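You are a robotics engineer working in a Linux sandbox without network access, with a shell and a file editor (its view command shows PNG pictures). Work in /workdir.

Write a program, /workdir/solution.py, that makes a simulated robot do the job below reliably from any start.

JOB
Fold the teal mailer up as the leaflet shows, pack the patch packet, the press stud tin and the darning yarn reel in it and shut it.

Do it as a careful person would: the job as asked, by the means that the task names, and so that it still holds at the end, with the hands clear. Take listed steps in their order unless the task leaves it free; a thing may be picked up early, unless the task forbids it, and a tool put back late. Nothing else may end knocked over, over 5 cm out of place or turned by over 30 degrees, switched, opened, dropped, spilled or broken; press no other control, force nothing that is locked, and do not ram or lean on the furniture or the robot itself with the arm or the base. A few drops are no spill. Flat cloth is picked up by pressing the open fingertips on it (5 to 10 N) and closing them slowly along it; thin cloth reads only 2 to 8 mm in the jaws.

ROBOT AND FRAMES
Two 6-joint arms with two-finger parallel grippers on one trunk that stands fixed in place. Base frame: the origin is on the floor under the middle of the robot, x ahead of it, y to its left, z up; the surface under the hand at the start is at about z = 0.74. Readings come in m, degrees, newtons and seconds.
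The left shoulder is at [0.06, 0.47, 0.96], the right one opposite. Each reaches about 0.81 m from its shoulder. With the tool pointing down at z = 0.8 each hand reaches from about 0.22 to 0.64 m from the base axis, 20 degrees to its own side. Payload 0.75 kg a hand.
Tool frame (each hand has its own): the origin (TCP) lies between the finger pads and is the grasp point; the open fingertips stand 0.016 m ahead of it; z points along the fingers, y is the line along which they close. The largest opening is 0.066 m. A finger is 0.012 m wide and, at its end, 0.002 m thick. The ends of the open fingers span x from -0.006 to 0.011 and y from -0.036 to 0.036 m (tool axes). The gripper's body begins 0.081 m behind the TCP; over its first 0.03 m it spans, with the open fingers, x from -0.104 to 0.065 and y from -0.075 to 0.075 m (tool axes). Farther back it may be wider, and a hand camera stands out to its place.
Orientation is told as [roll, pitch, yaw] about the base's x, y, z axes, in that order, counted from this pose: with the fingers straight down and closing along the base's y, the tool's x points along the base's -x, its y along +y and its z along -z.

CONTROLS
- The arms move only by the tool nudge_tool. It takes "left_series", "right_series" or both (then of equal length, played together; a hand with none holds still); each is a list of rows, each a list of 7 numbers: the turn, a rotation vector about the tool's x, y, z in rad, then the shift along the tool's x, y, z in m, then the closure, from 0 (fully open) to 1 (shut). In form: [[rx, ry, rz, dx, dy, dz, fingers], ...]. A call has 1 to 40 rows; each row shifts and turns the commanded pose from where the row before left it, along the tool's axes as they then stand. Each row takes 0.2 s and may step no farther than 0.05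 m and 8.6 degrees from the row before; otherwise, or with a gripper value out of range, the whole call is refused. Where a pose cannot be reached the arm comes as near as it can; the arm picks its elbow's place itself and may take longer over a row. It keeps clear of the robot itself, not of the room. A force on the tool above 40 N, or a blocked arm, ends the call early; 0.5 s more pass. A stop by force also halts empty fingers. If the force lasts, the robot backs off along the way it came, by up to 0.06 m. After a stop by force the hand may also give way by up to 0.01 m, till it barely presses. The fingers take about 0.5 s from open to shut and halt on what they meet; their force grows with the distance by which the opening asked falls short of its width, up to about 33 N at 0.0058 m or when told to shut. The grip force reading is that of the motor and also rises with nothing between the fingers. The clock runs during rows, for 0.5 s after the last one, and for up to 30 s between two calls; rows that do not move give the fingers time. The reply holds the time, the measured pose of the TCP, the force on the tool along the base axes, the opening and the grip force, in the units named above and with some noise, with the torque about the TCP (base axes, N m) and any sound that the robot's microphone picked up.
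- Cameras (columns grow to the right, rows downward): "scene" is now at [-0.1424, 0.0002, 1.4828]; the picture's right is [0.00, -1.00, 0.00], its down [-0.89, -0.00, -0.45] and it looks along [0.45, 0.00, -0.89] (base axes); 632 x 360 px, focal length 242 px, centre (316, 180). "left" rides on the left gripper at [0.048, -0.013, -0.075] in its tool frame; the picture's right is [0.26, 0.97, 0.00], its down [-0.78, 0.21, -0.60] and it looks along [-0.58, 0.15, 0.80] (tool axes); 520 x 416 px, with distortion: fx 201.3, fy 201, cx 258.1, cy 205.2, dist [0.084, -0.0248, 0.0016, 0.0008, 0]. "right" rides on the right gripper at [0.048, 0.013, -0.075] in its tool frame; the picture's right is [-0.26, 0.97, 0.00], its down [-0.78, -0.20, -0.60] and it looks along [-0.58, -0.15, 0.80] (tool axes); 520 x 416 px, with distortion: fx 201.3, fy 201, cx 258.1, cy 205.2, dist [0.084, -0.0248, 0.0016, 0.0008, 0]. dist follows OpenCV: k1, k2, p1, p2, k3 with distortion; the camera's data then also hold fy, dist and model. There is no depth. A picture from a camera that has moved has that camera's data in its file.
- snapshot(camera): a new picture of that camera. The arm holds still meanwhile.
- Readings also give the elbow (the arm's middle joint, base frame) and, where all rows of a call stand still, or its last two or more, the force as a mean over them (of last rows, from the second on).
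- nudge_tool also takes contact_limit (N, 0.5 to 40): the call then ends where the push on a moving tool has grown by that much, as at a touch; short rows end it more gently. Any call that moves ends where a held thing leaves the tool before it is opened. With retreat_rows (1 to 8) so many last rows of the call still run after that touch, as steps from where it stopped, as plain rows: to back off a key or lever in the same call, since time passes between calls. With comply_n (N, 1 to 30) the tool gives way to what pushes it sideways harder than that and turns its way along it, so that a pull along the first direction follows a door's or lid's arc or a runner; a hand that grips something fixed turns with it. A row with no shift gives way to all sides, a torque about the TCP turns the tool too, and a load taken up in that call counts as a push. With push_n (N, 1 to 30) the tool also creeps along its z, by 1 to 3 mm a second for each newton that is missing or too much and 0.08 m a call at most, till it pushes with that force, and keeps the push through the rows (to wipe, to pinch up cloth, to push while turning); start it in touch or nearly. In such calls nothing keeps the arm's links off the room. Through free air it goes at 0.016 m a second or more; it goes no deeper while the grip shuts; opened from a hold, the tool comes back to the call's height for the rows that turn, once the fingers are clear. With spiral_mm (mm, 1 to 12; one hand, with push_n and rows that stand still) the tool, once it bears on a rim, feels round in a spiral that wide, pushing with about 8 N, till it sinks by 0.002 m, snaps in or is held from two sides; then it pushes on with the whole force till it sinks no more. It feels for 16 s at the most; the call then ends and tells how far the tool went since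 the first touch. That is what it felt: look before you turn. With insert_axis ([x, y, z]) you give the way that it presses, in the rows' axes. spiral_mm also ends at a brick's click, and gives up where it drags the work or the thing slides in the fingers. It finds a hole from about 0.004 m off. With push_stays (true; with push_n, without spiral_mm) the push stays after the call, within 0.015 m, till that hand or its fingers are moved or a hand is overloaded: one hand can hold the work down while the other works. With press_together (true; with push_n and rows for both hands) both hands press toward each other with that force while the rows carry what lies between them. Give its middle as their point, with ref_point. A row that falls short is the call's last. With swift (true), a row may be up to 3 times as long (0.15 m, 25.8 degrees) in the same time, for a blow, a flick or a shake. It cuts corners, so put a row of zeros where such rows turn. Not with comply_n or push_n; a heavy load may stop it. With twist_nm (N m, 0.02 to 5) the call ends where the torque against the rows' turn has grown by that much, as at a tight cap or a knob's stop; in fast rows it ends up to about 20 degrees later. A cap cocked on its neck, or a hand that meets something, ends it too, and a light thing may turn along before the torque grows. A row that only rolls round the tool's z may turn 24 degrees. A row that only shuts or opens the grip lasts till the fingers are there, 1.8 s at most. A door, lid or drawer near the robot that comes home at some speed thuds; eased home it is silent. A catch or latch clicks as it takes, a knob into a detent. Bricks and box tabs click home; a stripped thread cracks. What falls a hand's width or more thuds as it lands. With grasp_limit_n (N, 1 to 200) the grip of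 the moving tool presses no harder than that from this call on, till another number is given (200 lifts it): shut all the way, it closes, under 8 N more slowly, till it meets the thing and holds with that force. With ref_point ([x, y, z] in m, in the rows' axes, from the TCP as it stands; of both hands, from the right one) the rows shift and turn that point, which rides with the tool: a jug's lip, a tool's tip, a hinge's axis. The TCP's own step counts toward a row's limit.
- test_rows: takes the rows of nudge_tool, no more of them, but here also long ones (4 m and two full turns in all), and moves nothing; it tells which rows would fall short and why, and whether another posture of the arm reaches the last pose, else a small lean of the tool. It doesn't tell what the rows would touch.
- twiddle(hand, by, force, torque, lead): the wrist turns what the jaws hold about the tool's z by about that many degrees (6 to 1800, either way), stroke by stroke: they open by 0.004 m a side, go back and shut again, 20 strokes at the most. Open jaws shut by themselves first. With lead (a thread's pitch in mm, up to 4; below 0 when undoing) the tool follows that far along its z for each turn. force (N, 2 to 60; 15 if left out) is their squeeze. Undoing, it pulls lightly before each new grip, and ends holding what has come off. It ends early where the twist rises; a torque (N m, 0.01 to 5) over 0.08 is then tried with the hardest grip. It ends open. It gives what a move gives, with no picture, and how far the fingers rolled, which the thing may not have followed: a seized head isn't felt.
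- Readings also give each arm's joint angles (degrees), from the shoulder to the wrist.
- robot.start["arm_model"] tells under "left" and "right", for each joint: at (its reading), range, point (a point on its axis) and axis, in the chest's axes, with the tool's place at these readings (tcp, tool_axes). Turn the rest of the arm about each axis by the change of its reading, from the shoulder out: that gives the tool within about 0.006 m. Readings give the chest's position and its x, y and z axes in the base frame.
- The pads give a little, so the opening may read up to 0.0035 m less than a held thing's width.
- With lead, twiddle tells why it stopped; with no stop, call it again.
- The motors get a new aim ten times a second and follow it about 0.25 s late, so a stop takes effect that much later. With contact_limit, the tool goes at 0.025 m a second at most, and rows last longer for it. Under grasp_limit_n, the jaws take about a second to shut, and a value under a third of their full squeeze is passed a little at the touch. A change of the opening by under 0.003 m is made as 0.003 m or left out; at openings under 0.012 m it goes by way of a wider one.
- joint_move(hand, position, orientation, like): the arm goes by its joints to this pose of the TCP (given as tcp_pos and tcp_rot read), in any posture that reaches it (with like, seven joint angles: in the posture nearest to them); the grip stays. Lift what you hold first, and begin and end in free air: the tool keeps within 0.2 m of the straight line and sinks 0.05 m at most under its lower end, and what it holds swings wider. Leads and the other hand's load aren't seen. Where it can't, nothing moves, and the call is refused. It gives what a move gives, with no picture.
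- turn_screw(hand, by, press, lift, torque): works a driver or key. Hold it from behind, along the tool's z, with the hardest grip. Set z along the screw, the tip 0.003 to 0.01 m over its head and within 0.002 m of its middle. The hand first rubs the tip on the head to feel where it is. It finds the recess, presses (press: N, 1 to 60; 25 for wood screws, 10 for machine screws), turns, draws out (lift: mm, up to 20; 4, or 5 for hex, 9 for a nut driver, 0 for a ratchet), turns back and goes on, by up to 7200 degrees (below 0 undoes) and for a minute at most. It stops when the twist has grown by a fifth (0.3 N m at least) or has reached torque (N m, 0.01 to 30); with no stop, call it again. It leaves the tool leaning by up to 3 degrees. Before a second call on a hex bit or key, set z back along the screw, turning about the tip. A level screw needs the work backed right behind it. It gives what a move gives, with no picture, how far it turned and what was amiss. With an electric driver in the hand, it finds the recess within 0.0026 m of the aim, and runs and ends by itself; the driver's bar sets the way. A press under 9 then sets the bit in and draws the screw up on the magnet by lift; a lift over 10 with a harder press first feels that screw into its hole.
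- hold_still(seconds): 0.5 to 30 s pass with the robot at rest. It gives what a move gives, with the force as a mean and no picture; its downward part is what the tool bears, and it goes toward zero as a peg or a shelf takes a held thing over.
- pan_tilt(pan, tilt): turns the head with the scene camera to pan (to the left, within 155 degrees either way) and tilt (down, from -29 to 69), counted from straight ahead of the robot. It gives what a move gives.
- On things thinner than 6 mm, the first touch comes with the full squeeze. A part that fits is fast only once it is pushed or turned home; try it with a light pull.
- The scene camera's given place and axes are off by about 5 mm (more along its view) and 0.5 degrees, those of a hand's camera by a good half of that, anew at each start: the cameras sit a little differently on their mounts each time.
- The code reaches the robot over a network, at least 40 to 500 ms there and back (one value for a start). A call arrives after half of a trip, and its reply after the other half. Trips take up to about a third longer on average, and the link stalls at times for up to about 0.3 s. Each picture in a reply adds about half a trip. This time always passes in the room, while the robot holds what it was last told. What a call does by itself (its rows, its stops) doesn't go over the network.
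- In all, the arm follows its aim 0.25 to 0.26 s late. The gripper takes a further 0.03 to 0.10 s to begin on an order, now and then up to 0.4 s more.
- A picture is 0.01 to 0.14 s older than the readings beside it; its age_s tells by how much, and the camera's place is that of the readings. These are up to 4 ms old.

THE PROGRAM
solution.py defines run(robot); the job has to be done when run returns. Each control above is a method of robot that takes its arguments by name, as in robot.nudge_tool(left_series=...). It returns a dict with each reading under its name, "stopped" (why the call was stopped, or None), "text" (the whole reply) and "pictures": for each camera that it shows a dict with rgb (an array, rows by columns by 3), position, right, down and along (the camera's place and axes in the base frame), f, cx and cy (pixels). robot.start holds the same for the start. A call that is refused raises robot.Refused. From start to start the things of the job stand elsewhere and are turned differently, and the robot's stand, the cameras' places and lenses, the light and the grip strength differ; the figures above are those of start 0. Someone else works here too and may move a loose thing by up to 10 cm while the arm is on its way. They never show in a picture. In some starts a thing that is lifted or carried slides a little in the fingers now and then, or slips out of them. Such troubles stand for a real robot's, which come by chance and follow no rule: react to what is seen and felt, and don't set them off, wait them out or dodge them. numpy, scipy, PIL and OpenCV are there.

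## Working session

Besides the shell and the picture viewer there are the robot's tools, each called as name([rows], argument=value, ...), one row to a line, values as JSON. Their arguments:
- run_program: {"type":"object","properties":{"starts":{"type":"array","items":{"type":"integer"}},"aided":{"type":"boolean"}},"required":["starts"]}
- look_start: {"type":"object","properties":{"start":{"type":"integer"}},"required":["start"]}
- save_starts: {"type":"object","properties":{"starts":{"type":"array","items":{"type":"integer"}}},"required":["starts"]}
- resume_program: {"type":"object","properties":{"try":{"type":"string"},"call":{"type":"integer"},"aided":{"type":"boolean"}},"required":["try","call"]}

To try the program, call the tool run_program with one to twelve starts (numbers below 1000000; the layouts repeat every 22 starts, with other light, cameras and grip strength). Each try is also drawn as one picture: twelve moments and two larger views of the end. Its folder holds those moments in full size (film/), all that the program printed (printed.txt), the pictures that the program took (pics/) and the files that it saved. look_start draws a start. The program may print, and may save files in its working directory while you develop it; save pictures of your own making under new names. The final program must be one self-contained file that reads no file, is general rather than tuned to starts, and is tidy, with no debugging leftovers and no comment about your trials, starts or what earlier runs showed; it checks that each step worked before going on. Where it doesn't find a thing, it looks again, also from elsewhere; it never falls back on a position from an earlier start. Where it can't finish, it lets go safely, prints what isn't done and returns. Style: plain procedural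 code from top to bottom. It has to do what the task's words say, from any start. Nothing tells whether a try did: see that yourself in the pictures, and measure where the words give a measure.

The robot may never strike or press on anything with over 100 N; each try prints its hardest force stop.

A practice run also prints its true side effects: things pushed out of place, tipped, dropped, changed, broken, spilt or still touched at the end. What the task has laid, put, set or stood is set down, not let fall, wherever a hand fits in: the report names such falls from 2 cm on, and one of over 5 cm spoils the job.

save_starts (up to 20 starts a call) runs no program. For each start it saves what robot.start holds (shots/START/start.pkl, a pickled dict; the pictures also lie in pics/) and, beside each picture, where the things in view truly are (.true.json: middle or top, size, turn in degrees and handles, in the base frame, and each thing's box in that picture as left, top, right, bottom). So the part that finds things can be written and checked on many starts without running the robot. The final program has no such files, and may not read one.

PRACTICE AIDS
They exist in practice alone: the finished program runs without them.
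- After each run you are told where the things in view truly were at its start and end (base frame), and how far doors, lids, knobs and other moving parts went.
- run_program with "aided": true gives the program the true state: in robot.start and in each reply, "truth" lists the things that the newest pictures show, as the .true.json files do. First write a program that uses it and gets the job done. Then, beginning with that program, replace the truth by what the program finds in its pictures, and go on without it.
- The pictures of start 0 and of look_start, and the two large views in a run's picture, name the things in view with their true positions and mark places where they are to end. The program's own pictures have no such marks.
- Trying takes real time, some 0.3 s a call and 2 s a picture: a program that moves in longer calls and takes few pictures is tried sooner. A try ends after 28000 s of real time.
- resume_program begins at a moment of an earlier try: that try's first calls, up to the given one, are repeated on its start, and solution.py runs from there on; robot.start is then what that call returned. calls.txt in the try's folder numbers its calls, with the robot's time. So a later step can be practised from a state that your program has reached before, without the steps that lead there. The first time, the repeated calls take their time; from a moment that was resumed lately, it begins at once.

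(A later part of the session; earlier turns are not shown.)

run_program(starts=[22,28,35,39,25,32,37,24,42,36], aided=false)

```text
start 22: the program ran to its end; ended at 619 s after 346 calls; force stops 0; side effects: none; picture: runs/049_start22/film.png
truly, at the start (base frame, m): teal mailer middle [0.367, -0.061, 0.741], turned -109.0 degrees; patch packet middle [0.491, 0.206, 0.749], turned 33.0 degrees; teal mailer inside top [0.371, -0.063, 0.743], turned -109.0 degrees; press stud tin middle [0.392, -0.326, 0.75], turned -70.0 degrees; darning yarn reel middle [0.536, -0.29, 0.755], turned -91.0 degrees; teal mailer right lid wing middle [0.49, -0.212, 0.741], turned to 0.0 degrees (shut 90.0, open 0.0); teal mailer right back ear middle [0.408, -0.195, 0.741], turned to 0.0 degrees (shut 90.0, open 0.0); teal mailer left front ear middle [0.326, 0.072, 0.741], turned to -0.0 degrees (shut 90.0, open 0.0); teal mailer left outer wall middle [0.406, 0.054, 0.741], turned to -0.0 degrees (shut 90.0, open 0.0); teal mailer left wall top middle [0.417, 0.085, 0.741], turned to 0.0 degrees (shut 90.0, open 0.0); teal mailer left inner wall middle [0.427, 0.115, 0.741], turned to 0.0 degrees (shut 90.0, open 0.0); teal mailer right inner wall middle [0.307, -0.238, 0.741], turned to 0.0 degrees (shut 90.0, open 0.0); teal mailer front wall middle [0.289, -0.035, 0.741], turned to 0.0 degrees (shut 90.0, open 0.0); teal mailer right wall top middle [0.317, -0.208, 0.741], turned to 0.0 degrees (shut 90.0, open 0.0); teal mailer right outer wall middle [0.327, -0.177, 0.741], turned to -0.0 degrees (shut 90.0, open 0.0); teal mailer lid middle [0.523, -0.115, 0.741], turned to -0.0 degrees (shut 90.0, open 0.0)
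truly, at the end (base frame, m): teal mailer right wall top middle [0.37, -0.089, 0.799], turned to 94.4 degrees (shut 90.0, open 0.0); teal mailer left wall top middle [0.376, 0.091, 0.8], turned to 90.1 degrees (shut 90.0, open 0.0); teal mailer right outer wall middle [0.37, -0.093, 0.771], turned to 89.5 degrees (shut 90.0, open 0.0); teal mailer left outer wall middle [0.376, 0.094, 0.771], turned to 89.5 degrees (shut 90.0, open 0.0); teal mailer right lid wing middle [0.371, -0.079, 0.776], turned to 95.8 degrees (shut 90.0, open 0.0); teal mailer left inner wall middle [0.376, 0.087, 0.771], turned to 89.2 degrees (shut 90.0, open 0.0); teal mailer lid middle [0.374, 0.001, 0.797], turned to 91.5 degrees (shut 90.0, open 0.0); teal mailer front wall middle [0.319, 0.003, 0.77], turned to 89.3 degrees (shut 90.0, open 0.0); teal mailer tuck flap middle [0.322, 0.002, 0.769], turned to 88.1 degrees (shut 90.0, open 0.0)
truly, parts that move: teal mailer right lid wing turns from 90 (shut) to 0 (open) degrees: 0 at the start, 0 to 164.6 on the way, 95.8 at the end; teal mailer right back ear turns from 90 (shut) to 0 (open) degrees: 0 at the start, -13.7 to 160.7 on the way, 89.5 at the end; teal mailer left front ear turns from 90 (shut) to 0 (open) degrees: -0 at the start, -0 to 163.3 on the way, 89.5 at the end; teal mailer left outer wall turns from 90 (shut) to 0 (open) degrees: -0 at the start, -1.3 to 90.3 on the way, 89.5 at the end; teal mailer left wall top turns from 90 (shut) to 0 (open) degrees: 0 at the start, 0 to 98.9 on the way, 90.1 at the end; teal mailer left inner wall turns from 90 (shut) to 0 (open) degrees: 0 at the start, 0 to 107.5 on the way, 89.2 at the end; teal mailer right inner wall turns from 90 (shut) to 0 (open) degrees: 0 at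 the start, 0 to 108.9 on the way, 84.9 at the end; teal mailer front wall turns from 90 (shut) to 0 (open) degrees: 0 at the start, -3.7 to 90.7 on the way, 89.3 at the end

start 28: the program ran to its end; ended at 544 s after 323 calls; force stops 0; side effects: none; picture: runs/049_start28/film.png
truly, at the start (base frame, m): teal mailer middle [0.371, -0.022, 0.741], turned -92.0 degrees; patch packet middle [0.523, 0.274, 0.749], turned 18.0 degrees; teal mailer inside top [0.375, -0.022, 0.743], turned -92.0 degrees; press stud tin middle [0.378, -0.311, 0.75], turned -125.0 degrees; darning yarn reel middle [0.505, -0.221, 0.755], turned -123.0 degrees; teal mailer right inner wall middle [0.365, -0.208, 0.741], turned to 0.0 degrees (shut 90.0, open 0.0); teal mailer right wall top middle [0.366, -0.177, 0.741], turned to 0.0 degrees (shut 90.0, open 0.0); teal mailer left outer wall middle [0.375, 0.101, 0.741], turned to -0.0 degrees (shut 90.0, open 0.0); teal mailer left front ear middle [0.293, 0.094, 0.741], turned to -0.0 degrees (shut 90.0, open 0.0); teal mailer right outer wall middle [0.367, -0.144, 0.741], turned to -0.0 degrees (shut 90.0, open 0.0); teal mailer left wall top middle [0.376, 0.133, 0.741], turned to 0.0 degrees (shut 90.0, open 0.0); teal mailer right back ear middle [0.449, -0.138, 0.741], turned to 0.0 degrees (shut 90.0, open 0.0); teal mailer left inner wall middle [0.377, 0.165, 0.741], turned to 0.0 degrees (shut 90.0, open 0.0); teal mailer left back ear middle [0.456, 0.089, 0.741], turned to 0.0 degrees (shut 90.0, open 0.0); teal mailer front wall middle [0.288, -0.019, 0.741], turned to 0.0 degrees (shut 90.0, open 0.0); teal mailer right front ear middle [0.286, -0.133, 0.741], turned to -0.0 degrees (shut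 90.0, open 0.0)
truly, at the end (base frame, m): teal mailer left wall top middle [0.386, 0.097, 0.799], turned to 93.1 degrees (shut 90.0, open 0.0); teal mailer right wall top middle [0.372, -0.083, 0.8], turned to 86.9 degrees (shut 90.0, open 0.0); teal mailer left outer wall middle [0.387, 0.1, 0.771], turned to 89.5 degrees (shut 90.0, open 0.0); teal mailer left inner wall middle [0.386, 0.093, 0.771], turned to 86.2 degrees (shut 90.0, open 0.0); teal mailer right outer wall middle [0.372, -0.086, 0.771], turned to 89.5 degrees (shut 90.0, open 0.0); teal mailer right lid wing middle [0.374, -0.074, 0.776], turned to 93.5 degrees (shut 90.0, open 0.0); teal mailer lid middle [0.38, 0.007, 0.797], turned to 91.5 degrees (shut 90.0, open 0.0); teal mailer front wall middle [0.325, 0.011, 0.77], turned to 89.3 degrees (shut 90.0, open 0.0); teal mailer tuck flap middle [0.328, 0.011, 0.769], turned to 88.1 degrees (shut 90.0, open 0.0); teal mailer back wall middle [0.433, 0.003, 0.771], turned to 91.1 degrees (shut 90.0, open 0.0)
truly, parts that move: teal mailer right inner wall turns from 90 (shut) to 0 (open) degrees: 0 at the start, 0 to 108.8 on the way, 92.4 at the end; teal mailer right wall top turns from 90 (shut) to 0 (open) degrees: 0 at the start, 0 to 98.2 on the way, 86.9 at the end; teal mailer left outer wall turns from 90 (shut) to 0 (open) degrees: -0 at the start, -1.2 to 90.2 on the way, 89.5 at the end; teal mailer left front ear turns from 90 (shut) to 0 (open) degrees: -0 at the start, -0 to 159 on the way, 89.5 at the end; teal mailer right outer wall turns from 90 (shut) to 0 (open) degrees: -0 at the start, -1.2 to 90.1 on the way, 89.5 at the end; teal mailer left wall top turns from 90 (shut) to 0 (open) degrees: 0 at the start, 0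 to 98.9 on the way, 93.1 at the end; teal mailer right back ear turns from 90 (shut) to 0 (open) degrees: 0 at the start, -12.4 to 162.9 on the way, 89.5 at the end; teal mailer left inner wall turns from 90 (shut) to 0 (open) degrees: 0 at the start, 0 to 108.4 on the way, 86.2 at the end

start 35: the program ran to its end; ended at 557 s after 329 calls; force stops 0; side effects: none; picture: runs/049_start35/film.png
truly, at the start (base frame, m): teal mailer middle [0.388, -0.088, 0.741], turned -116.0 degrees; patch packet middle [0.32, 0.173, 0.749], turned -24.0 degrees; teal mailer inside top [0.392, -0.089, 0.743], turned -116.0 degrees; press stud tin middle [0.386, -0.326, 0.75], turned -91.0 degrees; darning yarn reel middle [0.466, -0.326, 0.755], turned -108.0 degrees; teal mailer front wall middle [0.314, -0.051, 0.741], turned to 0.0 degrees (shut 90.0, open 0.0); teal mailer left front ear middle [0.365, 0.05, 0.741], turned to -0.0 degrees (shut 90.0, open 0.0); teal mailer left outer wall middle [0.442, 0.022, 0.741], turned to -0.0 degrees (shut 90.0, open 0.0); teal mailer right front ear middle [0.265, -0.154, 0.741], turned to -0.0 degrees (shut 90.0, open 0.0); teal mailer left wall top middle [0.456, 0.051, 0.741], turned to 0.0 degrees (shut 90.0, open 0.0); teal mailer left inner wall middle [0.47, 0.08, 0.741], turned to 0.0 degrees (shut 90.0, open 0.0); teal mailer right outer wall middle [0.335, -0.198, 0.741], turned to -0.0 degrees (shut 90.0, open 0.0); teal mailer back wall middle [0.463, -0.124, 0.741], turned to -0.0 degrees (shut 90.0, open 0.0); teal mailer left back ear middle [0.512, -0.021, 0.741], turned to 0.0 degrees (shut 90.0, open 0.0); teal mailer right wall top middle [0.32, -0.227, 0.741], turned to 0.0 degrees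 (shut 90.0, open 0.0); teal mailer right back ear middle [0.412, -0.226, 0.741], turned to 0.0 degrees (shut 90.0, open 0.0)
truly, at the end (base frame, m): teal mailer left wall top middle [0.371, 0.09, 0.799], turned to 92.4 degrees (shut 90.0, open 0.0); teal mailer right wall top middle [0.364, -0.091, 0.799], turned to 92.7 degrees (shut 90.0, open 0.0); teal mailer left outer wall middle [0.371, 0.093, 0.771], turned to 89.5 degrees (shut 90.0, open 0.0); teal mailer right outer wall middle [0.364, -0.094, 0.771], turned to 89.5 degrees (shut 90.0, open 0.0); teal mailer left inner wall middle [0.371, 0.086, 0.771], turned to 86.9 degrees (shut 90.0, open 0.0); teal mailer right lid wing middle [0.365, -0.081, 0.776], turned to 93.7 degrees (shut 90.0, open 0.0); teal mailer lid middle [0.368, -0.001, 0.797], turned to 91.5 degrees (shut 90.0, open 0.0); teal mailer front wall middle [0.313, 0.001, 0.77], turned to 89.3 degrees (shut 90.0, open 0.0); teal mailer tuck flap middle [0.316, 0.001, 0.769], turned to 88.1 degrees (shut 90.0, open 0.0)
truly, parts that move: teal mailer front wall turns from 90 (shut) to 0 (open) degrees: 0 at the start, -3.4 to 90.1 on the way, 89.3 at the end; teal mailer left front ear turns from 90 (shut) to 0 (open) degrees: -0 at the start, -0 to 165.8 on the way, 89.5 at the end; teal mailer left outer wall turns from 90 (shut) to 0 (open) degrees: -0 at the start, -1.2 to 90.4 on the way, 89.5 at the end; teal mailer right front ear turns from 90 (shut) to 0 (open) degrees: -0 at the start, -1.7 to 164.5 on the way, 89.5 at the end; teal mailer left wall top turns from 90 (shut) to 0 (open) degrees: 0 at the start, 0 to 98.8 on the way, 92.4 at the end; teal mailer left inner wall turns from 90 (shut) to 0 (open) degrees: 0 at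 the start, 0 to 107.2 on the way, 86.9 at the end; teal mailer right outer wall turns from 90 (shut) to 0 (open) degrees: -0 at the start, -1.3 to 90.4 on the way, 89.5 at the end; teal mailer back wall turns from 90 (shut) to 0 (open) degrees: -0 at the start, -0.4 to 148.1 on the way, 91.1 at the end

start 39: the program ran to its end; ended at 615 s after 329 calls; force stops 0; side effects: none; picture: runs/049_start39/film.png
truly, at the start (base frame, m): teal mailer middle [0.37, -0.042, 0.741], turned -80.0 degrees; patch packet middle [0.534, 0.172, 0.749], turned -36.0 degrees; teal mailer inside top [0.374, -0.041, 0.743], turned -80.0 degrees; press stud tin middle [0.391, -0.327, 0.75], turned -79.0 degrees; darning yarn reel middle [0.517, -0.311, 0.755], turned -90.0 degrees; teal mailer left front ear middle [0.269, 0.055, 0.741], turned to -0.0 degrees (shut 90.0, open 0.0); teal mailer left outer wall middle [0.348, 0.079, 0.741], turned to -0.0 degrees (shut 90.0, open 0.0); teal mailer left wall top middle [0.342, 0.111, 0.741], turned to 0.0 degrees (shut 90.0, open 0.0); teal mailer front wall middle [0.288, -0.057, 0.741], turned to 0.0 degrees (shut 90.0, open 0.0); teal mailer left inner wall middle [0.337, 0.142, 0.741], turned to 0.0 degrees (shut 90.0, open 0.0); teal mailer left back ear middle [0.43, 0.084, 0.741], turned to 0.0 degrees (shut 90.0, open 0.0); teal mailer right inner wall middle [0.403, -0.225, 0.741], turned to 0.0 degrees (shut 90.0, open 0.0); teal mailer back wall middle [0.452, -0.027, 0.741], turned to -0.0 degrees (shut 90.0, open 0.0); teal mailer right wall top middle [0.397, -0.194, 0.741], turned to 0.0 degrees (shut 90.0, open 0.0); teal mailer right front ear middle [0.31, -0.168, 0.741], turned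 to -0.0 degrees (shut 90.0, open 0.0); teal mailer right outer wall middle [0.392, -0.162, 0.741], turned to -0.0 degrees (shut 90.0, open 0.0)
truly, at the end (base frame, m): teal mailer left wall top middle [0.375, 0.099, 0.799], turned to 93.7 degrees (shut 90.0, open 0.0); teal mailer right wall top middle [0.374, -0.081, 0.8], turned to 89.7 degrees (shut 90.0, open 0.0); teal mailer left outer wall middle [0.375, 0.103, 0.771], turned to 89.5 degrees (shut 90.0, open 0.0); teal mailer left inner wall middle [0.375, 0.096, 0.771], turned to 85.6 degrees (shut 90.0, open 0.0); teal mailer right outer wall middle [0.374, -0.084, 0.771], turned to 89.5 degrees (shut 90.0, open 0.0); teal mailer right lid wing middle [0.375, -0.071, 0.776], turned to 95.5 degrees (shut 90.0, open 0.0); teal mailer lid middle [0.375, 0.009, 0.797], turned to 91.3 degrees (shut 90.0, open 0.0); teal mailer front wall middle [0.32, 0.009, 0.77], turned to 89.2 degrees (shut 90.0, open 0.0); teal mailer tuck flap middle [0.323, 0.009, 0.769], turned to 88.2 degrees (shut 90.0, open 0.0)
truly, parts that move: teal mailer left front ear turns from 90 (shut) to 0 (open) degrees: -0 at the start, -0 to 162.1 on the way, 89.5 at the end; teal mailer left outer wall turns from 90 (shut) to 0 (open) degrees: -0 at the start, -1.2 to 90.3 on the way, 89.5 at the end; teal mailer left wall top turns from 90 (shut) to 0 (open) degrees: 0 at the start, 0 to 98.9 on the way, 93.7 at the end; teal mailer front wall turns from 90 (shut) to 0 (open) degrees: 0 at the start, -3.2 to 91.3 on the way, 89.2 at the end; teal mailer left inner wall turns from 90 (shut) to 0 (open) degrees: 0 at the start, 0 to 109.2 on the way, 85.6 at the end; teal mailer left back ear turns from 90 (shut) to 0 (open) degrees: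 0 at the start, -30.1 to 161.2 on the way, 89.5 at the end; teal mailer right inner wall turns from 90 (shut) to 0 (open) degrees: 0 at the start, 0 to 109.6 on the way, 89.6 at the end; teal mailer back wall turns from 90 (shut) to 0 (open) degrees: -0 at the start, -0.4 to 140.9 on the way, 91.2 at the end

start 25: the program ran to its end; ended at 677 s after 338 calls; force stops 0; side effects: none; picture: runs/049_start25/film.png
truly, at the start (base frame, m): teal mailer middle [0.329, -0.014, 0.741], turned -96.0 degrees; patch packet middle [0.472, 0.223, 0.749], turned -27.0 degrees; teal mailer inside top [0.333, -0.014, 0.743], turned -96.0 degrees; press stud tin middle [0.417, -0.222, 0.75], turned -58.0 degrees; darning yarn reel middle [0.59, -0.176, 0.755], turned -101.0 degrees; teal mailer left outer wall middle [0.343, 0.108, 0.741], turned to -0.0 degrees (shut 90.0, open 0.0); teal mailer left wall top middle [0.346, 0.14, 0.741], turned to 0.0 degrees (shut 90.0, open 0.0); teal mailer left back ear middle [0.423, 0.09, 0.741], turned to 0.0 degrees (shut 90.0, open 0.0); teal mailer left inner wall middle [0.35, 0.172, 0.741], turned to 0.0 degrees (shut 90.0, open 0.0); teal mailer left front ear middle [0.261, 0.108, 0.741], turned to -0.0 degrees (shut 90.0, open 0.0); teal mailer right lid wing middle [0.482, -0.134, 0.741], turned to 0.0 degrees (shut 90.0, open 0.0); teal mailer right back ear middle [0.398, -0.136, 0.741], turned to 0.0 degrees (shut 90.0, open 0.0); teal mailer back wall middle [0.412, -0.023, 0.741], turned to -0.0 degrees (shut 90.0, open 0.0); teal mailer front wall middle [0.247, -0.004, 0.741], turned to -0.0 degrees (shut 90.0, open 0.0); teal mailer right inner wall middle [0.309, -0.199, 0.741], turned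 to 0.0 degrees (shut 90.0, open 0.0); teal mailer left lid wing middle [0.505, 0.071, 0.741], turned to 0.0 degrees (shut 90.0, open 0.0)
truly, at the end (base frame, m): teal mailer left wall top middle [0.38, 0.089, 0.799], turned to 92.6 degrees (shut 90.0, open 0.0); teal mailer right wall top middle [0.374, -0.091, 0.8], turned to 88.1 degrees (shut 90.0, open 0.0); teal mailer left outer wall middle [0.38, 0.093, 0.771], turned to 89.5 degrees (shut 90.0, open 0.0); teal mailer left inner wall middle [0.38, 0.085, 0.771], turned to 86.7 degrees (shut 90.0, open 0.0); teal mailer right outer wall middle [0.374, -0.094, 0.771], turned to 89.5 degrees (shut 90.0, open 0.0); teal mailer right lid wing middle [0.376, -0.081, 0.776], turned to 94.0 degrees (shut 90.0, open 0.0); teal mailer lid middle [0.378, -0.001, 0.797], turned to 91.5 degrees (shut 90.0, open 0.0); teal mailer front wall middle [0.323, 0.001, 0.77], turned to 89.3 degrees (shut 90.0, open 0.0); teal mailer tuck flap middle [0.326, 0.001, 0.769], turned to 88.1 degrees (shut 90.0, open 0.0); teal mailer back wall middle [0.431, -0.003, 0.771], turned to 91.1 degrees (shut 90.0, open 0.0)
truly, parts that move: teal mailer left outer wall turns from 90 (shut) to 0 (open) degrees: -0 at the start, -1.2 to 90.3 on the way, 89.5 at the end; teal mailer left wall top turns from 90 (shut) to 0 (open) degrees: 0 at the start, 0 to 98.6 on the way, 92.6 at the end; teal mailer left back ear turns from 90 (shut) to 0 (open) degrees: 0 at the start, -27.8 to 166.8 on the way, 89.5 at the end; teal mailer left inner wall turns from 90 (shut) to 0 (open) degrees: 0 at the start, 0 to 107.6 on the way, 86.7 at the end; teal mailer left front ear turns from 90 (shut) to 0 (open) degrees: -0 at the start, -0 to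 164.1 on the way, 89.5 at the end; teal mailer right lid wing turns from 90 (shut) to 0 (open) degrees: 0 at the start, 0 to 162.3 on the way, 94 at the end; teal mailer right back ear turns from 90 (shut) to 0 (open) degrees: 0 at the start, -13.2 to 161.8 on the way, 89.5 at the end; teal mailer back wall turns from 90 (shut) to 0 (open) degrees: -0 at the start, -0.6 to 146.8 on the way, 91.1 at the end

start 32: the program ran to its end; ended at 553 s after 327 calls; force stops 0; side effects: none; picture: runs/049_start32/film.png
truly, at the start (base frame, m): teal mailer middle [0.366, -0.017, 0.741], turned -94.0 degrees; patch packet middle [0.496, 0.297, 0.749], turned -14.0 degrees; teal mailer inside top [0.37, -0.017, 0.743], turned -94.0 degrees; press stud tin middle [0.381, -0.352, 0.75], turned -83.0 degrees; darning yarn reel middle [0.514, -0.235, 0.755], turned -62.0 degrees; teal mailer left outer wall middle [0.376, 0.105, 0.741], turned to -0.0 degrees (shut 90.0, open 0.0); teal mailer left front ear middle [0.294, 0.103, 0.741], turned to -0.0 degrees (shut 90.0, open 0.0); teal mailer left wall top middle [0.378, 0.137, 0.741], turned to 0.0 degrees (shut 90.0, open 0.0); teal mailer front wall middle [0.284, -0.011, 0.741], turned to 0.0 degrees (shut 90.0, open 0.0); teal mailer left back ear middle [0.457, 0.09, 0.741], turned to 0.0 degrees (shut 90.0, open 0.0); teal mailer left inner wall middle [0.381, 0.169, 0.741], turned to 0.0 degrees (shut 90.0, open 0.0); teal mailer back wall middle [0.449, -0.023, 0.741], turned to -0.0 degrees (shut 90.0, open 0.0); teal mailer right wall top middle [0.354, -0.171, 0.741], turned to 0.0 degrees (shut 90.0, open 0.0); teal mailer right outer wall middle [0.357, -0.139, 0.741], turned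 to -0.0 degrees (shut 90.0, open 0.0); teal mailer right front ear middle [0.276, -0.124, 0.741], turned to -0.0 degrees (shut 90.0, open 0.0); teal mailer right inner wall middle [0.352, -0.203, 0.741], turned to 0.0 degrees (shut 90.0, open 0.0)
truly, at the end (base frame, m): teal mailer right wall top middle [0.37, -0.093, 0.799], turned to 92.7 degrees (shut 90.0, open 0.0); teal mailer left wall top middle [0.381, 0.088, 0.799], turned to 93.6 degrees (shut 90.0, open 0.0); teal mailer right outer wall middle [0.37, -0.096, 0.771], turned to 89.5 degrees (shut 90.0, open 0.0); teal mailer left outer wall middle [0.381, 0.091, 0.771], turned to 89.5 degrees (shut 90.0, open 0.0); teal mailer right lid wing middle [0.372, -0.082, 0.776], turned to 95.4 degrees (shut 90.0, open 0.0); teal mailer left inner wall middle [0.381, 0.084, 0.771], turned to 85.6 degrees (shut 90.0, open 0.0); teal mailer lid middle [0.376, -0.003, 0.797], turned to 91.5 degrees (shut 90.0, open 0.0); teal mailer front wall middle [0.321, 0.001, 0.77], turned to 89.3 degrees (shut 90.0, open 0.0); teal mailer tuck flap middle [0.324, 0.0, 0.769], turned to 88.1 degrees (shut 90.0, open 0.0); teal mailer back wall middle [0.429, -0.006, 0.771], turned to 91.1 degrees (shut 90.0, open 0.0)
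truly, parts that move: teal mailer left outer wall turns from 90 (shut) to 0 (open) degrees: -0 at the start, -1.3 to 90.3 on the way, 89.5 at the end; teal mailer left front ear turns from 90 (shut) to 0 (open) degrees: -0 at the start, -0 to 163 on the way, 89.5 at the end; teal mailer left wall top turns from 90 (shut) to 0 (open) degrees: 0 at the start, 0 to 99 on the way, 93.6 at the end; teal mailer front wall turns from 90 (shut) to 0 (open) degrees: 0 at the start, -3.6 to 91.1 on the way, 89.3 at the end; teal mailer left back ear turns from 90 (shut) to 0 (open) degrees: 0 at the start, -28.2 to 162.4 on the way, 89.5 at the end; teal mailer left inner wall turns from 90 (shut) to 0 (open) degrees: 0 at the start, 0 to 107.8 on the way, 85.6 at the end; teal mailer back wall turns from 90 (shut) to 0 (open) degrees: -0 at the start, -0.5 to 144 on the way, 91.1 at the end; teal mailer right wall top turns from 90 (shut) to 0 (open) degrees: 0 at the start, 0 to 98.4 on the way, 92.7 at the end

start 37: the program ran to its end; ended at 611 s after 331 calls; force stops 0; side effects: none; picture: runs/049_start37/film.png
truly, at the start (base frame, m): teal mailer middle [0.372, -0.063, 0.741], turned -75.0 degrees; patch packet middle [0.482, 0.271, 0.749], turned 11.0 degrees; teal mailer inside top [0.376, -0.062, 0.743], turned -75.0 degrees; press stud tin middle [0.355, -0.325, 0.75], turned -59.0 degrees; darning yarn reel middle [0.515, -0.267, 0.755], turned -89.0 degrees; teal mailer left outer wall middle [0.34, 0.055, 0.741], turned to -0.0 degrees (shut 90.0, open 0.0); teal mailer left wall top middle [0.332, 0.087, 0.741], turned to 0.0 degrees (shut 90.0, open 0.0); teal mailer left inner wall middle [0.324, 0.117, 0.741], turned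 to 0.0 degrees (shut 90.0, open 0.0); teal mailer left back ear middle [0.422, 0.068, 0.741], turned to 0.0 degrees (shut 90.0, open 0.0); teal mailer left front ear middle [0.264, 0.026, 0.741], turned to -0.0 degrees (shut 90.0, open 0.0); teal mailer right front ear middle [0.323, -0.194, 0.741], turned to -0.0 degrees (shut 90.0, open 0.0); teal mailer right wall top middle [0.412, -0.212, 0.741], turned to 0.0 degrees (shut 90.0, open 0.0); teal mailer right outer wall middle [0.404, -0.181, 0.741], turned to -0.0 degrees (shut 90.0, open 0.0); teal mailer right inner wall middle [0.421, -0.243, 0.741], turned to 0.0 degrees (shut 90.0, open 0.0); teal mailer back wall middle [0.452, -0.041, 0.741], turned to -0.0 degrees (shut 90.0, open 0.0); teal mailer front wall middle [0.292, -0.084, 0.741], turned to 0.0 degrees (shut 90.0, open 0.0)
truly, at the end (base frame, m): teal mailer right wall top middle [0.358, -0.09, 0.8], turned to 88.0 degrees (shut 90.0, open 0.0); teal mailer left wall top middle [0.368, 0.09, 0.799], turned to 93.7 degrees (shut 90.0, open 0.0); teal mailer right outer wall middle [0.357, -0.093, 0.771], turned to 89.5 degrees (shut 90.0, open 0.0); teal mailer left outer wall middle [0.369, 0.094, 0.771], turned to 89.5 degrees (shut 90.0, open 0.0); teal mailer right lid wing middle [0.359, -0.08, 0.776], turned to 95.8 degrees (shut 90.0, open 0.0); teal mailer left inner wall middle [0.368, 0.086, 0.771], turned to 85.5 degrees (shut 90.0, open 0.0); teal mailer lid middle [0.364, 0.0, 0.797], turned to 91.5 degrees (shut 90.0, open 0.0); teal mailer front wall middle [0.309, 0.003, 0.77], turned to 89.3 degrees (shut 90.0, open 0.0); teal mailer tuck flap middle [0.312, 0.003, 0.769], turned to 88.1 degrees (shut 90.0, open 0.0); teal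 mailer back wall middle [0.416, -0.003, 0.771], turned to 91.1 degrees (shut 90.0, open 0.0)
truly, parts that move: teal mailer left outer wall turns from 90 (shut) to 0 (open) degrees: -0 at the start, -1.3 to 90.3 on the way, 89.5 at the end; teal mailer left wall top turns from 90 (shut) to 0 (open) degrees: 0 at the start, -0.1 to 98.9 on the way, 93.7 at the end; teal mailer left inner wall turns from 90 (shut) to 0 (open) degrees: 0 at the start, 0 to 104.1 on the way, 85.5 at the end; teal mailer left back ear turns from 90 (shut) to 0 (open) degrees: 0 at the start, -38.5 to 161.8 on the way, 89.5 at the end; teal mailer left front ear turns from 90 (shut) to 0 (open) degrees: -0 at the start, -0 to 164.1 on the way, 89.5 at the end; teal mailer right front ear turns from 90 (shut) to 0 (open) degrees: -0 at the start, -1.8 to 162.7 on the way, 89.5 at the end; teal mailer right wall top turns from 90 (shut) to 0 (open) degrees: 0 at the start, 0 to 98.7 on the way, 88 at the end; teal mailer right outer wall turns from 90 (shut) to 0 (open) degrees: -0 at the start, -1.3 to 90.3 on the way, 89.5 at the end

start 24: the program ran to its end; ended at 617 s after 340 calls; force stops 0; side effects: none; picture: runs/049_start24/film.png
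truly, at the start (base frame, m): teal mailer middle [0.352, -0.029, 0.741], turned -116.0 degrees; patch packet middle [0.298, 0.24, 0.749], turned -32.0 degrees; teal mailer inside top [0.356, -0.03, 0.743], turned -116.0 degrees; press stud tin middle [0.314, -0.279, 0.75], turned -78.0 degrees; darning yarn reel middle [0.455, -0.293, 0.755], turned -68.0 degrees; teal mailer left front ear middle [0.329, 0.109, 0.741], turned to -0.0 degrees (shut 90.0, open 0.0); teal mailer left outer wall middle [0.406, 0.082, 0.741], turned to -0.0 degrees (shut 90.0, open 0.0); teal mailer left wall top middle [0.42, 0.111, 0.741], turned to 0.0 degrees (shut 90.0, open 0.0); teal mailer left inner wall middle [0.434, 0.139, 0.741], turned to 0.0 degrees (shut 90.0, open 0.0); teal mailer front wall middle [0.278, 0.008, 0.741], turned to 0.0 degrees (shut 90.0, open 0.0); teal mailer left back ear middle [0.476, 0.038, 0.741], turned to 0.0 degrees (shut 90.0, open 0.0); teal mailer back wall middle [0.427, -0.065, 0.741], turned to -0.0 degrees (shut 90.0, open 0.0); teal mailer right back ear middle [0.376, -0.166, 0.741], turned to 0.0 degrees (shut 90.0, open 0.0); teal mailer right wall top middle [0.284, -0.168, 0.741], turned to 0.0 degrees (shut 90.0, open 0.0); teal mailer right inner wall middle [0.27, -0.196, 0.741], turned to 0.0 degrees (shut 90.0, open 0.0); teal mailer right outer wall middle [0.299, -0.139, 0.741], turned to -0.0 degrees (shut 90.0, open 0.0)
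truly, at the end (base frame, m): teal mailer left wall top middle [0.381, 0.092, 0.799], turned to 92.0 degrees (shut 90.0, open 0.0); teal mailer right wall top middle [0.373, -0.088, 0.799], turned to 91.3 degrees (shut 90.0, open 0.0); teal mailer left outer wall middle [0.381, 0.095, 0.771], turned to 89.5 degrees (shut 90.0, open 0.0); teal mailer right outer wall middle [0.372, -0.091, 0.771], turned to 89.5 degrees (shut 90.0, open 0.0); teal mailer left inner wall middle [0.381, 0.088, 0.771], turned to 87.3 degrees (shut 90.0, open 0.0); teal mailer lid middle [0.377, 0.002, 0.797], turned to 91.5 degrees (shut 90.0, open 0.0); teal mailer front wall middle [0.322, 0.005, 0.77], turned to 89.3 degrees (shut 90.0, open 0.0); teal mailer tuck flap middle [0.325, 0.004, 0.769], turned to 88.1 degrees (shut 90.0, open 0.0)
truly, parts that move: teal mailer left front ear turns from 90 (shut) to 0 (open) degrees: -0 at the start, -0 to 161.6 on the way, 89.5 at the end; teal mailer left outer wall turns from 90 (shut) to 0 (open) degrees: -0 at the start, -1.3 to 90.3 on the way, 89.5 at the end; teal mailer left wall top turns from 90 (shut) to 0 (open) degrees: 0 at the start, 0 to 98.8 on the way, 92 at the end; teal mailer left inner wall turns from 90 (shut) to 0 (open) degrees: 0 at the start, 0 to 107.7 on the way, 87.3 at the end; teal mailer front wall turns from 90 (shut) to 0 (open) degrees: 0 at the start, -3.7 to 90.7 on the way, 89.3 at the end; teal mailer left back ear turns from 90 (shut) to 0 (open) degrees: 0 at the start, -29 to 163.3 on the way, 89.5 at the end; teal mailer back wall turns from 90 (shut) to 0 (open) degrees: -0 at the start, -0.7 to 148.2 on the way, 91.1 at the end; teal mailer right back ear turns from 90 (shut) to 0 (open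) degrees: 0 at the start, -13.7 to 160.2 on the way, 89.5 at the end

start 42: the program ran to its end; ended at 756 s after 358 calls; force stops 0; side effects: none; picture: runs/049_start42/film.png
truly, at the start (base frame, m): teal mailer middle [0.315, -0.074, 0.741], turned -102.0 degrees; patch packet middle [0.288, 0.289, 0.749], turned -16.0 degrees; teal mailer inside top [0.319, -0.075, 0.743], turned -102.0 degrees; press stud tin middle [0.356, -0.331, 0.75], turned -85.0 degrees; darning yarn reel middle [0.51, -0.269, 0.755], turned -77.0 degrees; teal mailer left outer wall middle [0.34, 0.046, 0.741], turned to -0.0 degrees (shut 90.0, open 0.0); teal mailer left wall top middle [0.347, 0.077, 0.741], turned to 0.0 degrees (shut 90.0, open 0.0); teal mailer left inner wall middle [0.354, 0.108, 0.741], turned to 0.0 degrees (shut 90.0, open 0.0); teal mailer left back ear middle [0.418, 0.02, 0.741], turned to 0.0 degrees (shut 90.0, open 0.0); teal mailer left front ear middle [0.259, 0.054, 0.741], turned to -0.0 degrees (shut 90.0, open 0.0); teal mailer back wall middle [0.396, -0.091, 0.741], turned to -0.0 degrees (shut 90.0, open 0.0); teal mailer left lid wing middle [0.498, -0.007, 0.741], turned to 0.0 degrees (shut 90.0, open 0.0); teal mailer front wall middle [0.234, -0.057, 0.741], turned to -0.0 degrees (shut 90.0, open 0.0); teal mailer right inner wall middle [0.277, -0.257, 0.741], turned to 0.0 degrees (shut 90.0, open 0.0); teal mailer right wall top middle [0.283, -0.226, 0.741], turned to 0.0 degrees (shut 90.0, open 0.0); teal mailer right back ear middle [0.372, -0.202, 0.741], turned to 0.0 degrees (shut 90.0, open 0.0)
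truly, at the end (base frame, m): teal mailer left wall top middle [0.386, 0.101, 0.799], turned to 93.7 degrees (shut 90.0, open 0.0); teal mailer right wall top middle [0.372, -0.079, 0.8], turned to 89.4 degrees (shut 90.0, open 0.0); teal mailer left outer wall middle [0.386, 0.105, 0.771], turned to 89.5 degrees (shut 90.0, open 0.0); teal mailer left inner wall middle [0.385, 0.097, 0.771], turned to 85.6 degrees (shut 90.0, open 0.0); teal mailer right outer wall middle [0.372, -0.082, 0.771], turned to 89.5 degrees (shut 90.0, open 0.0); teal mailer right lid wing middle [0.374, -0.07, 0.776], turned to 92.8 degrees (shut 90.0, open 0.0); teal mailer lid middle [0.379, 0.011, 0.797], turned to 91.4 degrees (shut 90.0, open 0.0); teal mailer front wall middle [0.325, 0.015, 0.77], turned to 89.3 degrees (shut 90.0, open 0.0); teal mailer tuck flap middle [0.328, 0.015, 0.769], turned to 88.1 degrees (shut 90.0, open 0.0)
truly, parts that move: teal mailer left outer wall turns from 90 (shut) to 0 (open) degrees: -0 at the start, -1.3 to 90.2 on the way, 89.5 at the end; teal mailer left wall top turns from 90 (shut) to 0 (open) degrees: 0 at the start, 0 to 98.7 on the way, 93.7 at the end; teal mailer left inner wall turns from 90 (shut) to 0 (open) degrees: 0 at the start, 0 to 109.8 on the way, 85.6 at the end; teal mailer left back ear turns from 90 (shut) to 0 (open) degrees: 0 at the start, -28.9 to 161.5 on the way, 89.5 at the end; teal mailer left front ear turns from 90 (shut) to 0 (open) degrees: -0 at the start, -0 to 162.7 on the way, 89.5 at the end; teal mailer back wall turns from 90 (shut) to 0 (open) degrees: -0 at the start, -0.5 to 138.5 on the way, 91.1 at the end; teal mailer left lid wing turns from 90 (shut) to 0 (open) degrees: 0 at the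 start, -0.1 to 166 on the way, 96.3 at the end; teal mailer front wall turns from 90 (shut) to 0 (open) degrees: -0 at the start, -3.5 to 91.3 on the way, 89.3 at the end

start 36: the program ran to its end; ended at 564 s after 332 calls; force stops 0; side effects: none; picture: runs/049_start36/film.png
truly, at the start (base frame, m): teal mailer middle [0.319, -0.002, 0.741], turned -103.0 degrees; patch packet middle [0.366, 0.281, 0.749], turned -36.0 degrees; teal mailer inside top [0.323, -0.003, 0.743], turned -103.0 degrees; press stud tin middle [0.385, -0.347, 0.75], turned -53.0 degrees; darning yarn reel middle [0.54, -0.263, 0.755], turned -99.0 degrees; teal mailer left outer wall middle [0.347, 0.117, 0.741], turned to -0.0 degrees (shut 90.0, open 0.0); teal mailer left wall top middle [0.355, 0.148, 0.741], turned to 0.0 degrees (shut 90.0, open 0.0); teal mailer left back ear middle [0.425, 0.089, 0.741], turned to 0.0 degrees (shut 90.0, open 0.0); teal mailer left front ear middle [0.266, 0.127, 0.741], turned to -0.0 degrees (shut 90.0, open 0.0); teal mailer back wall middle [0.4, -0.022, 0.741], turned to -0.0 degrees (shut 90.0, open 0.0); teal mailer right back ear middle [0.372, -0.132, 0.741], turned to 0.0 degrees (shut 90.0, open 0.0); teal mailer left inner wall middle [0.362, 0.179, 0.741], turned to 0.0 degrees (shut 90.0, open 0.0); teal mailer right inner wall middle [0.276, -0.184, 0.741], turned to 0.0 degrees (shut 90.0, open 0.0); teal mailer front wall middle [0.239, 0.017, 0.741], turned to -0.0 degrees (shut 90.0, open 0.0); teal mailer right lid wing middle [0.456, -0.141, 0.741], turned to 0.0 degrees (shut 90.0, open 0.0); teal mailer right wall top middle [0.283, -0.153, 0.741], turned to 0.0 degrees (shut 90.0, open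 0.0)
truly, at the end (base frame, m): teal mailer left wall top middle [0.379, 0.095, 0.8], turned to 88.7 degrees (shut 90.0, open 0.0); teal mailer right wall top middle [0.373, -0.086, 0.8], turned to 90.0 degrees (shut 90.0, open 0.0); teal mailer left outer wall middle [0.379, 0.098, 0.771], turned to 89.5 degrees (shut 90.0, open 0.0); teal mailer left inner wall middle [0.379, 0.091, 0.771], turned to 90.6 degrees (shut 90.0, open 0.0); teal mailer right outer wall middle [0.373, -0.089, 0.771], turned to 89.5 degrees (shut 90.0, open 0.0); teal mailer lid middle [0.377, 0.005, 0.797], turned to 91.3 degrees (shut 90.0, open 0.0); teal mailer front wall middle [0.322, 0.006, 0.77], turned to 89.2 degrees (shut 90.0, open 0.0); teal mailer tuck flap middle [0.325, 0.006, 0.769], turned to 88.3 degrees (shut 90.0, open 0.0)
truly, parts that move: teal mailer left outer wall turns from 90 (shut) to 0 (open) degrees: -0 at the start, -1.2 to 90.3 on the way, 89.5 at the end; teal mailer left wall top turns from 90 (shut) to 0 (open) degrees: 0 at the start, 0 to 98.9 on the way, 88.7 at the end; teal mailer left back ear turns from 90 (shut) to 0 (open) degrees: 0 at the start, -27.8 to 162.2 on the way, 89.5 at the end; teal mailer left front ear turns from 90 (shut) to 0 (open) degrees: -0 at the start, -0 to 163 on the way, 89.5 at the end; teal mailer back wall turns from 90 (shut) to 0 (open) degrees: -0 at the start, -0.7 to 146.4 on the way, 91.3 at the end; teal mailer right back ear turns from 90 (shut) to 0 (open) degrees: 0 at the start, -12.9 to 161.7 on the way, 89.5 at the end; teal mailer left inner wall turns from 90 (shut) to 0 (open) degrees: 0 at the start, 0 to 109.6 on the way, 90.6 at the end; teal mailer right inner wall turns from 90 (shut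) to 0 (open) degrees: 0 at the start, 0 to 107.9 on the way, 89.3 at the end
```

```bash
cd /workdir; sh key.sh 049 | cut -c1-700; cat runs/049_start22/printed.txt | head; ls runs/049_start22
```

```text
049_start22 flips:0 [cal] slide... [both] [walls] b87/2 e14.7 [lbe] b84/0 e14.0 [lfe] b83/0 e14.3 [rbe] b84/0 e14.3 [rfe] b83/2 gap:8.5:8.5 click:2 [rwall] b87/2 gap:8.8:8.8 click:2 [lwall] b89/0 in1.0 [packet] b90/0 in1.0 [tin] in1.0 [reel] [creased] w95,95 l0 t0 [wings] l0 t55 [tuck] l90 t88 [shut t619.1]
049_start24 flips:0 [cal] slide.. [both] [walls] b87/0 e14.0 [lbe] b85/0 e14.0 [lfe] b84/-2 e13.2 [rbe] b84/-2 e14.0 [rfe] b84/-2 gap:8.7:8.7 click:2 [rwall] b88/0 gap:8.7:8.7 click:2 [lwall] b90/0 in0.71 [packet] in1.0 [tin] in1.0 [reel] [creased] w95,95 l-2 t0 [wings] l0 t55 [tuck] l90 t86 [shut t616.9]
049_start25 flips:0 [cal] slide.. [both] [walls] b87/2 e15.1 [lbe] b85/0 e14.3 [lfe] b83/0 e14.0 [rbe] b85/0 e14.3 [rfe] b85/0 gap:8.6:8.9 click:2 [rwall] b88/0 gap:8.6:8.6 click:2 [lwall] b90/0 in0.71 [packet] in1.0 [tin] in1.0 [reel] [creased] w95,95 l0 t0 [wings] l2 t54 [tuck] l90 t87 [shut t676.5]
049_start28 flips:0 [cal] slide.... [both] [walls] b87/2 e14.3 [lbe] b84/2 e14.4 [lfe] b82/2 e14.1 [rbe] b84/2 e14.3 [rfe] b83/2 gap:8.4:8.4 click:2 [rwall] b87/3 gap:8.7:8.7 click:2 [lwall] b90/3 in1.0 [packet] in1.0 [tin] in1.0 [reel] [creased] w95,95 l0 t0 [wings] l2 t55 [tuck] l88 t88 [shut t544.3]
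049_start32 flips:0 [cal] slide.. [both] [walls] b87/0 e13.9 [lbe] b85/0 e13.9 [lfe] b84/0 e13.8 [rbe] b86/0 e13.7 [rfe] b85/0 gap:8.4:8.4 click:2 [rwall] b88/0 gap:8.5:8.5 click:2 [lwall] b89/0 in0.73 [packet] in1.0 [tin] in1.0 [reel] [creased] w95,96 l0 t0 [wings] l0 t55 [tuck] l90 t87 [shut t553.1]
049_start35 flips:0 [cal] slide.. [both] [walls] b87/0 e14.4 [lbe] b86/0 e14.1 [lfe] b84/0 e12.5 [rbe] b85/0 e15.4 [rfe] b84/0 gap:9.0:9.0 click:2 [rwall] b87/0 gap:8.6:9.0 click:2 [lwall] b89/0 in0.86 [packet] in1.0 [tin] in1.0 [reel] [creased] w94,95 l0 t0 [wings] l0 t53 [tuck] l90 t88 [shut t557.0]
049_start36 flips:0 [cal] slide.. [both] [walls] b87/2 e14.0 [lbe] b84/2 e14.2 [lfe] b83/2 e14.2 [rbe] b86/0 e13.9 [rfe] b85/0 gap:8.6:8.6 click:2 [rwall] b88/0 gap:8.6:8.6 click:2 [lwall] b90/0 in0.84 [packet] in1.0 [tin] in1.0 [reel] [creased] w94,94 l0 t0 [wings] l3 t55 [tuck] l90 t87 [shut t563.8]
049_start37 flips:0 [cal] slide... [both] [walls] b88/0 e14.4 [lbe] b86/0 e14.4 [lfe] b85/0 e12.5 [rbe] b85/0 e14.2 [rfe] b85/0 gap:8.6:8.9 click:2 [rwall] b88/0 gap:8.9:8.9 click:2 [lwall] b89/0 in1.0 [packet] in1.0 [tin] in1.0 [reel] [creased] w94,95 l0 t0 [wings] l0 t53 [tuck] l88 t87 [shut t611.3]
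049_start39 flips:0 [cal] slide.. [both] [walls] b88/2 e14.4 [lbe] b84/2 e13.7 [lfe] b84/0 e14.2 [rbe] b86/0 e14.2 [rfe] b85/0 gap:8.4:8.4 click:2 [rwall] b88/0 gap:8.8:8.8 click:2 [lwall] b90/0 in0.98 [packet] in1.0 [tin] in1.0 [reel] [creased] w96,95 l-2 t0 [wings] l2 t53 [tuck] l90 t87 [shut t615.4]
049_start42 flips:0 [cal] slide..... slide... [both] [walls] b87/0 e13.9 [lbe] b84/0 e13.9 [lfe] b83/0 e14.3 [rbe] b86/0 e13.9 [rfe] b85/0 gap:8.7:8.7 click:2 [rwall] b87/0 gap:8.4:8.4 click:2 [lwall] b89/0 in1.0 [packet] in1.0 [tin] in1.0 [reel] [creased] w95,95 l-2 t0 [wings] l0 t55 [tuck] l89 t87 [shut t755.8]
calls.txt
film
film.png
log.pkl
out.txt
pics
printed.txt
res.pkl
solution.py
state.pkl
```

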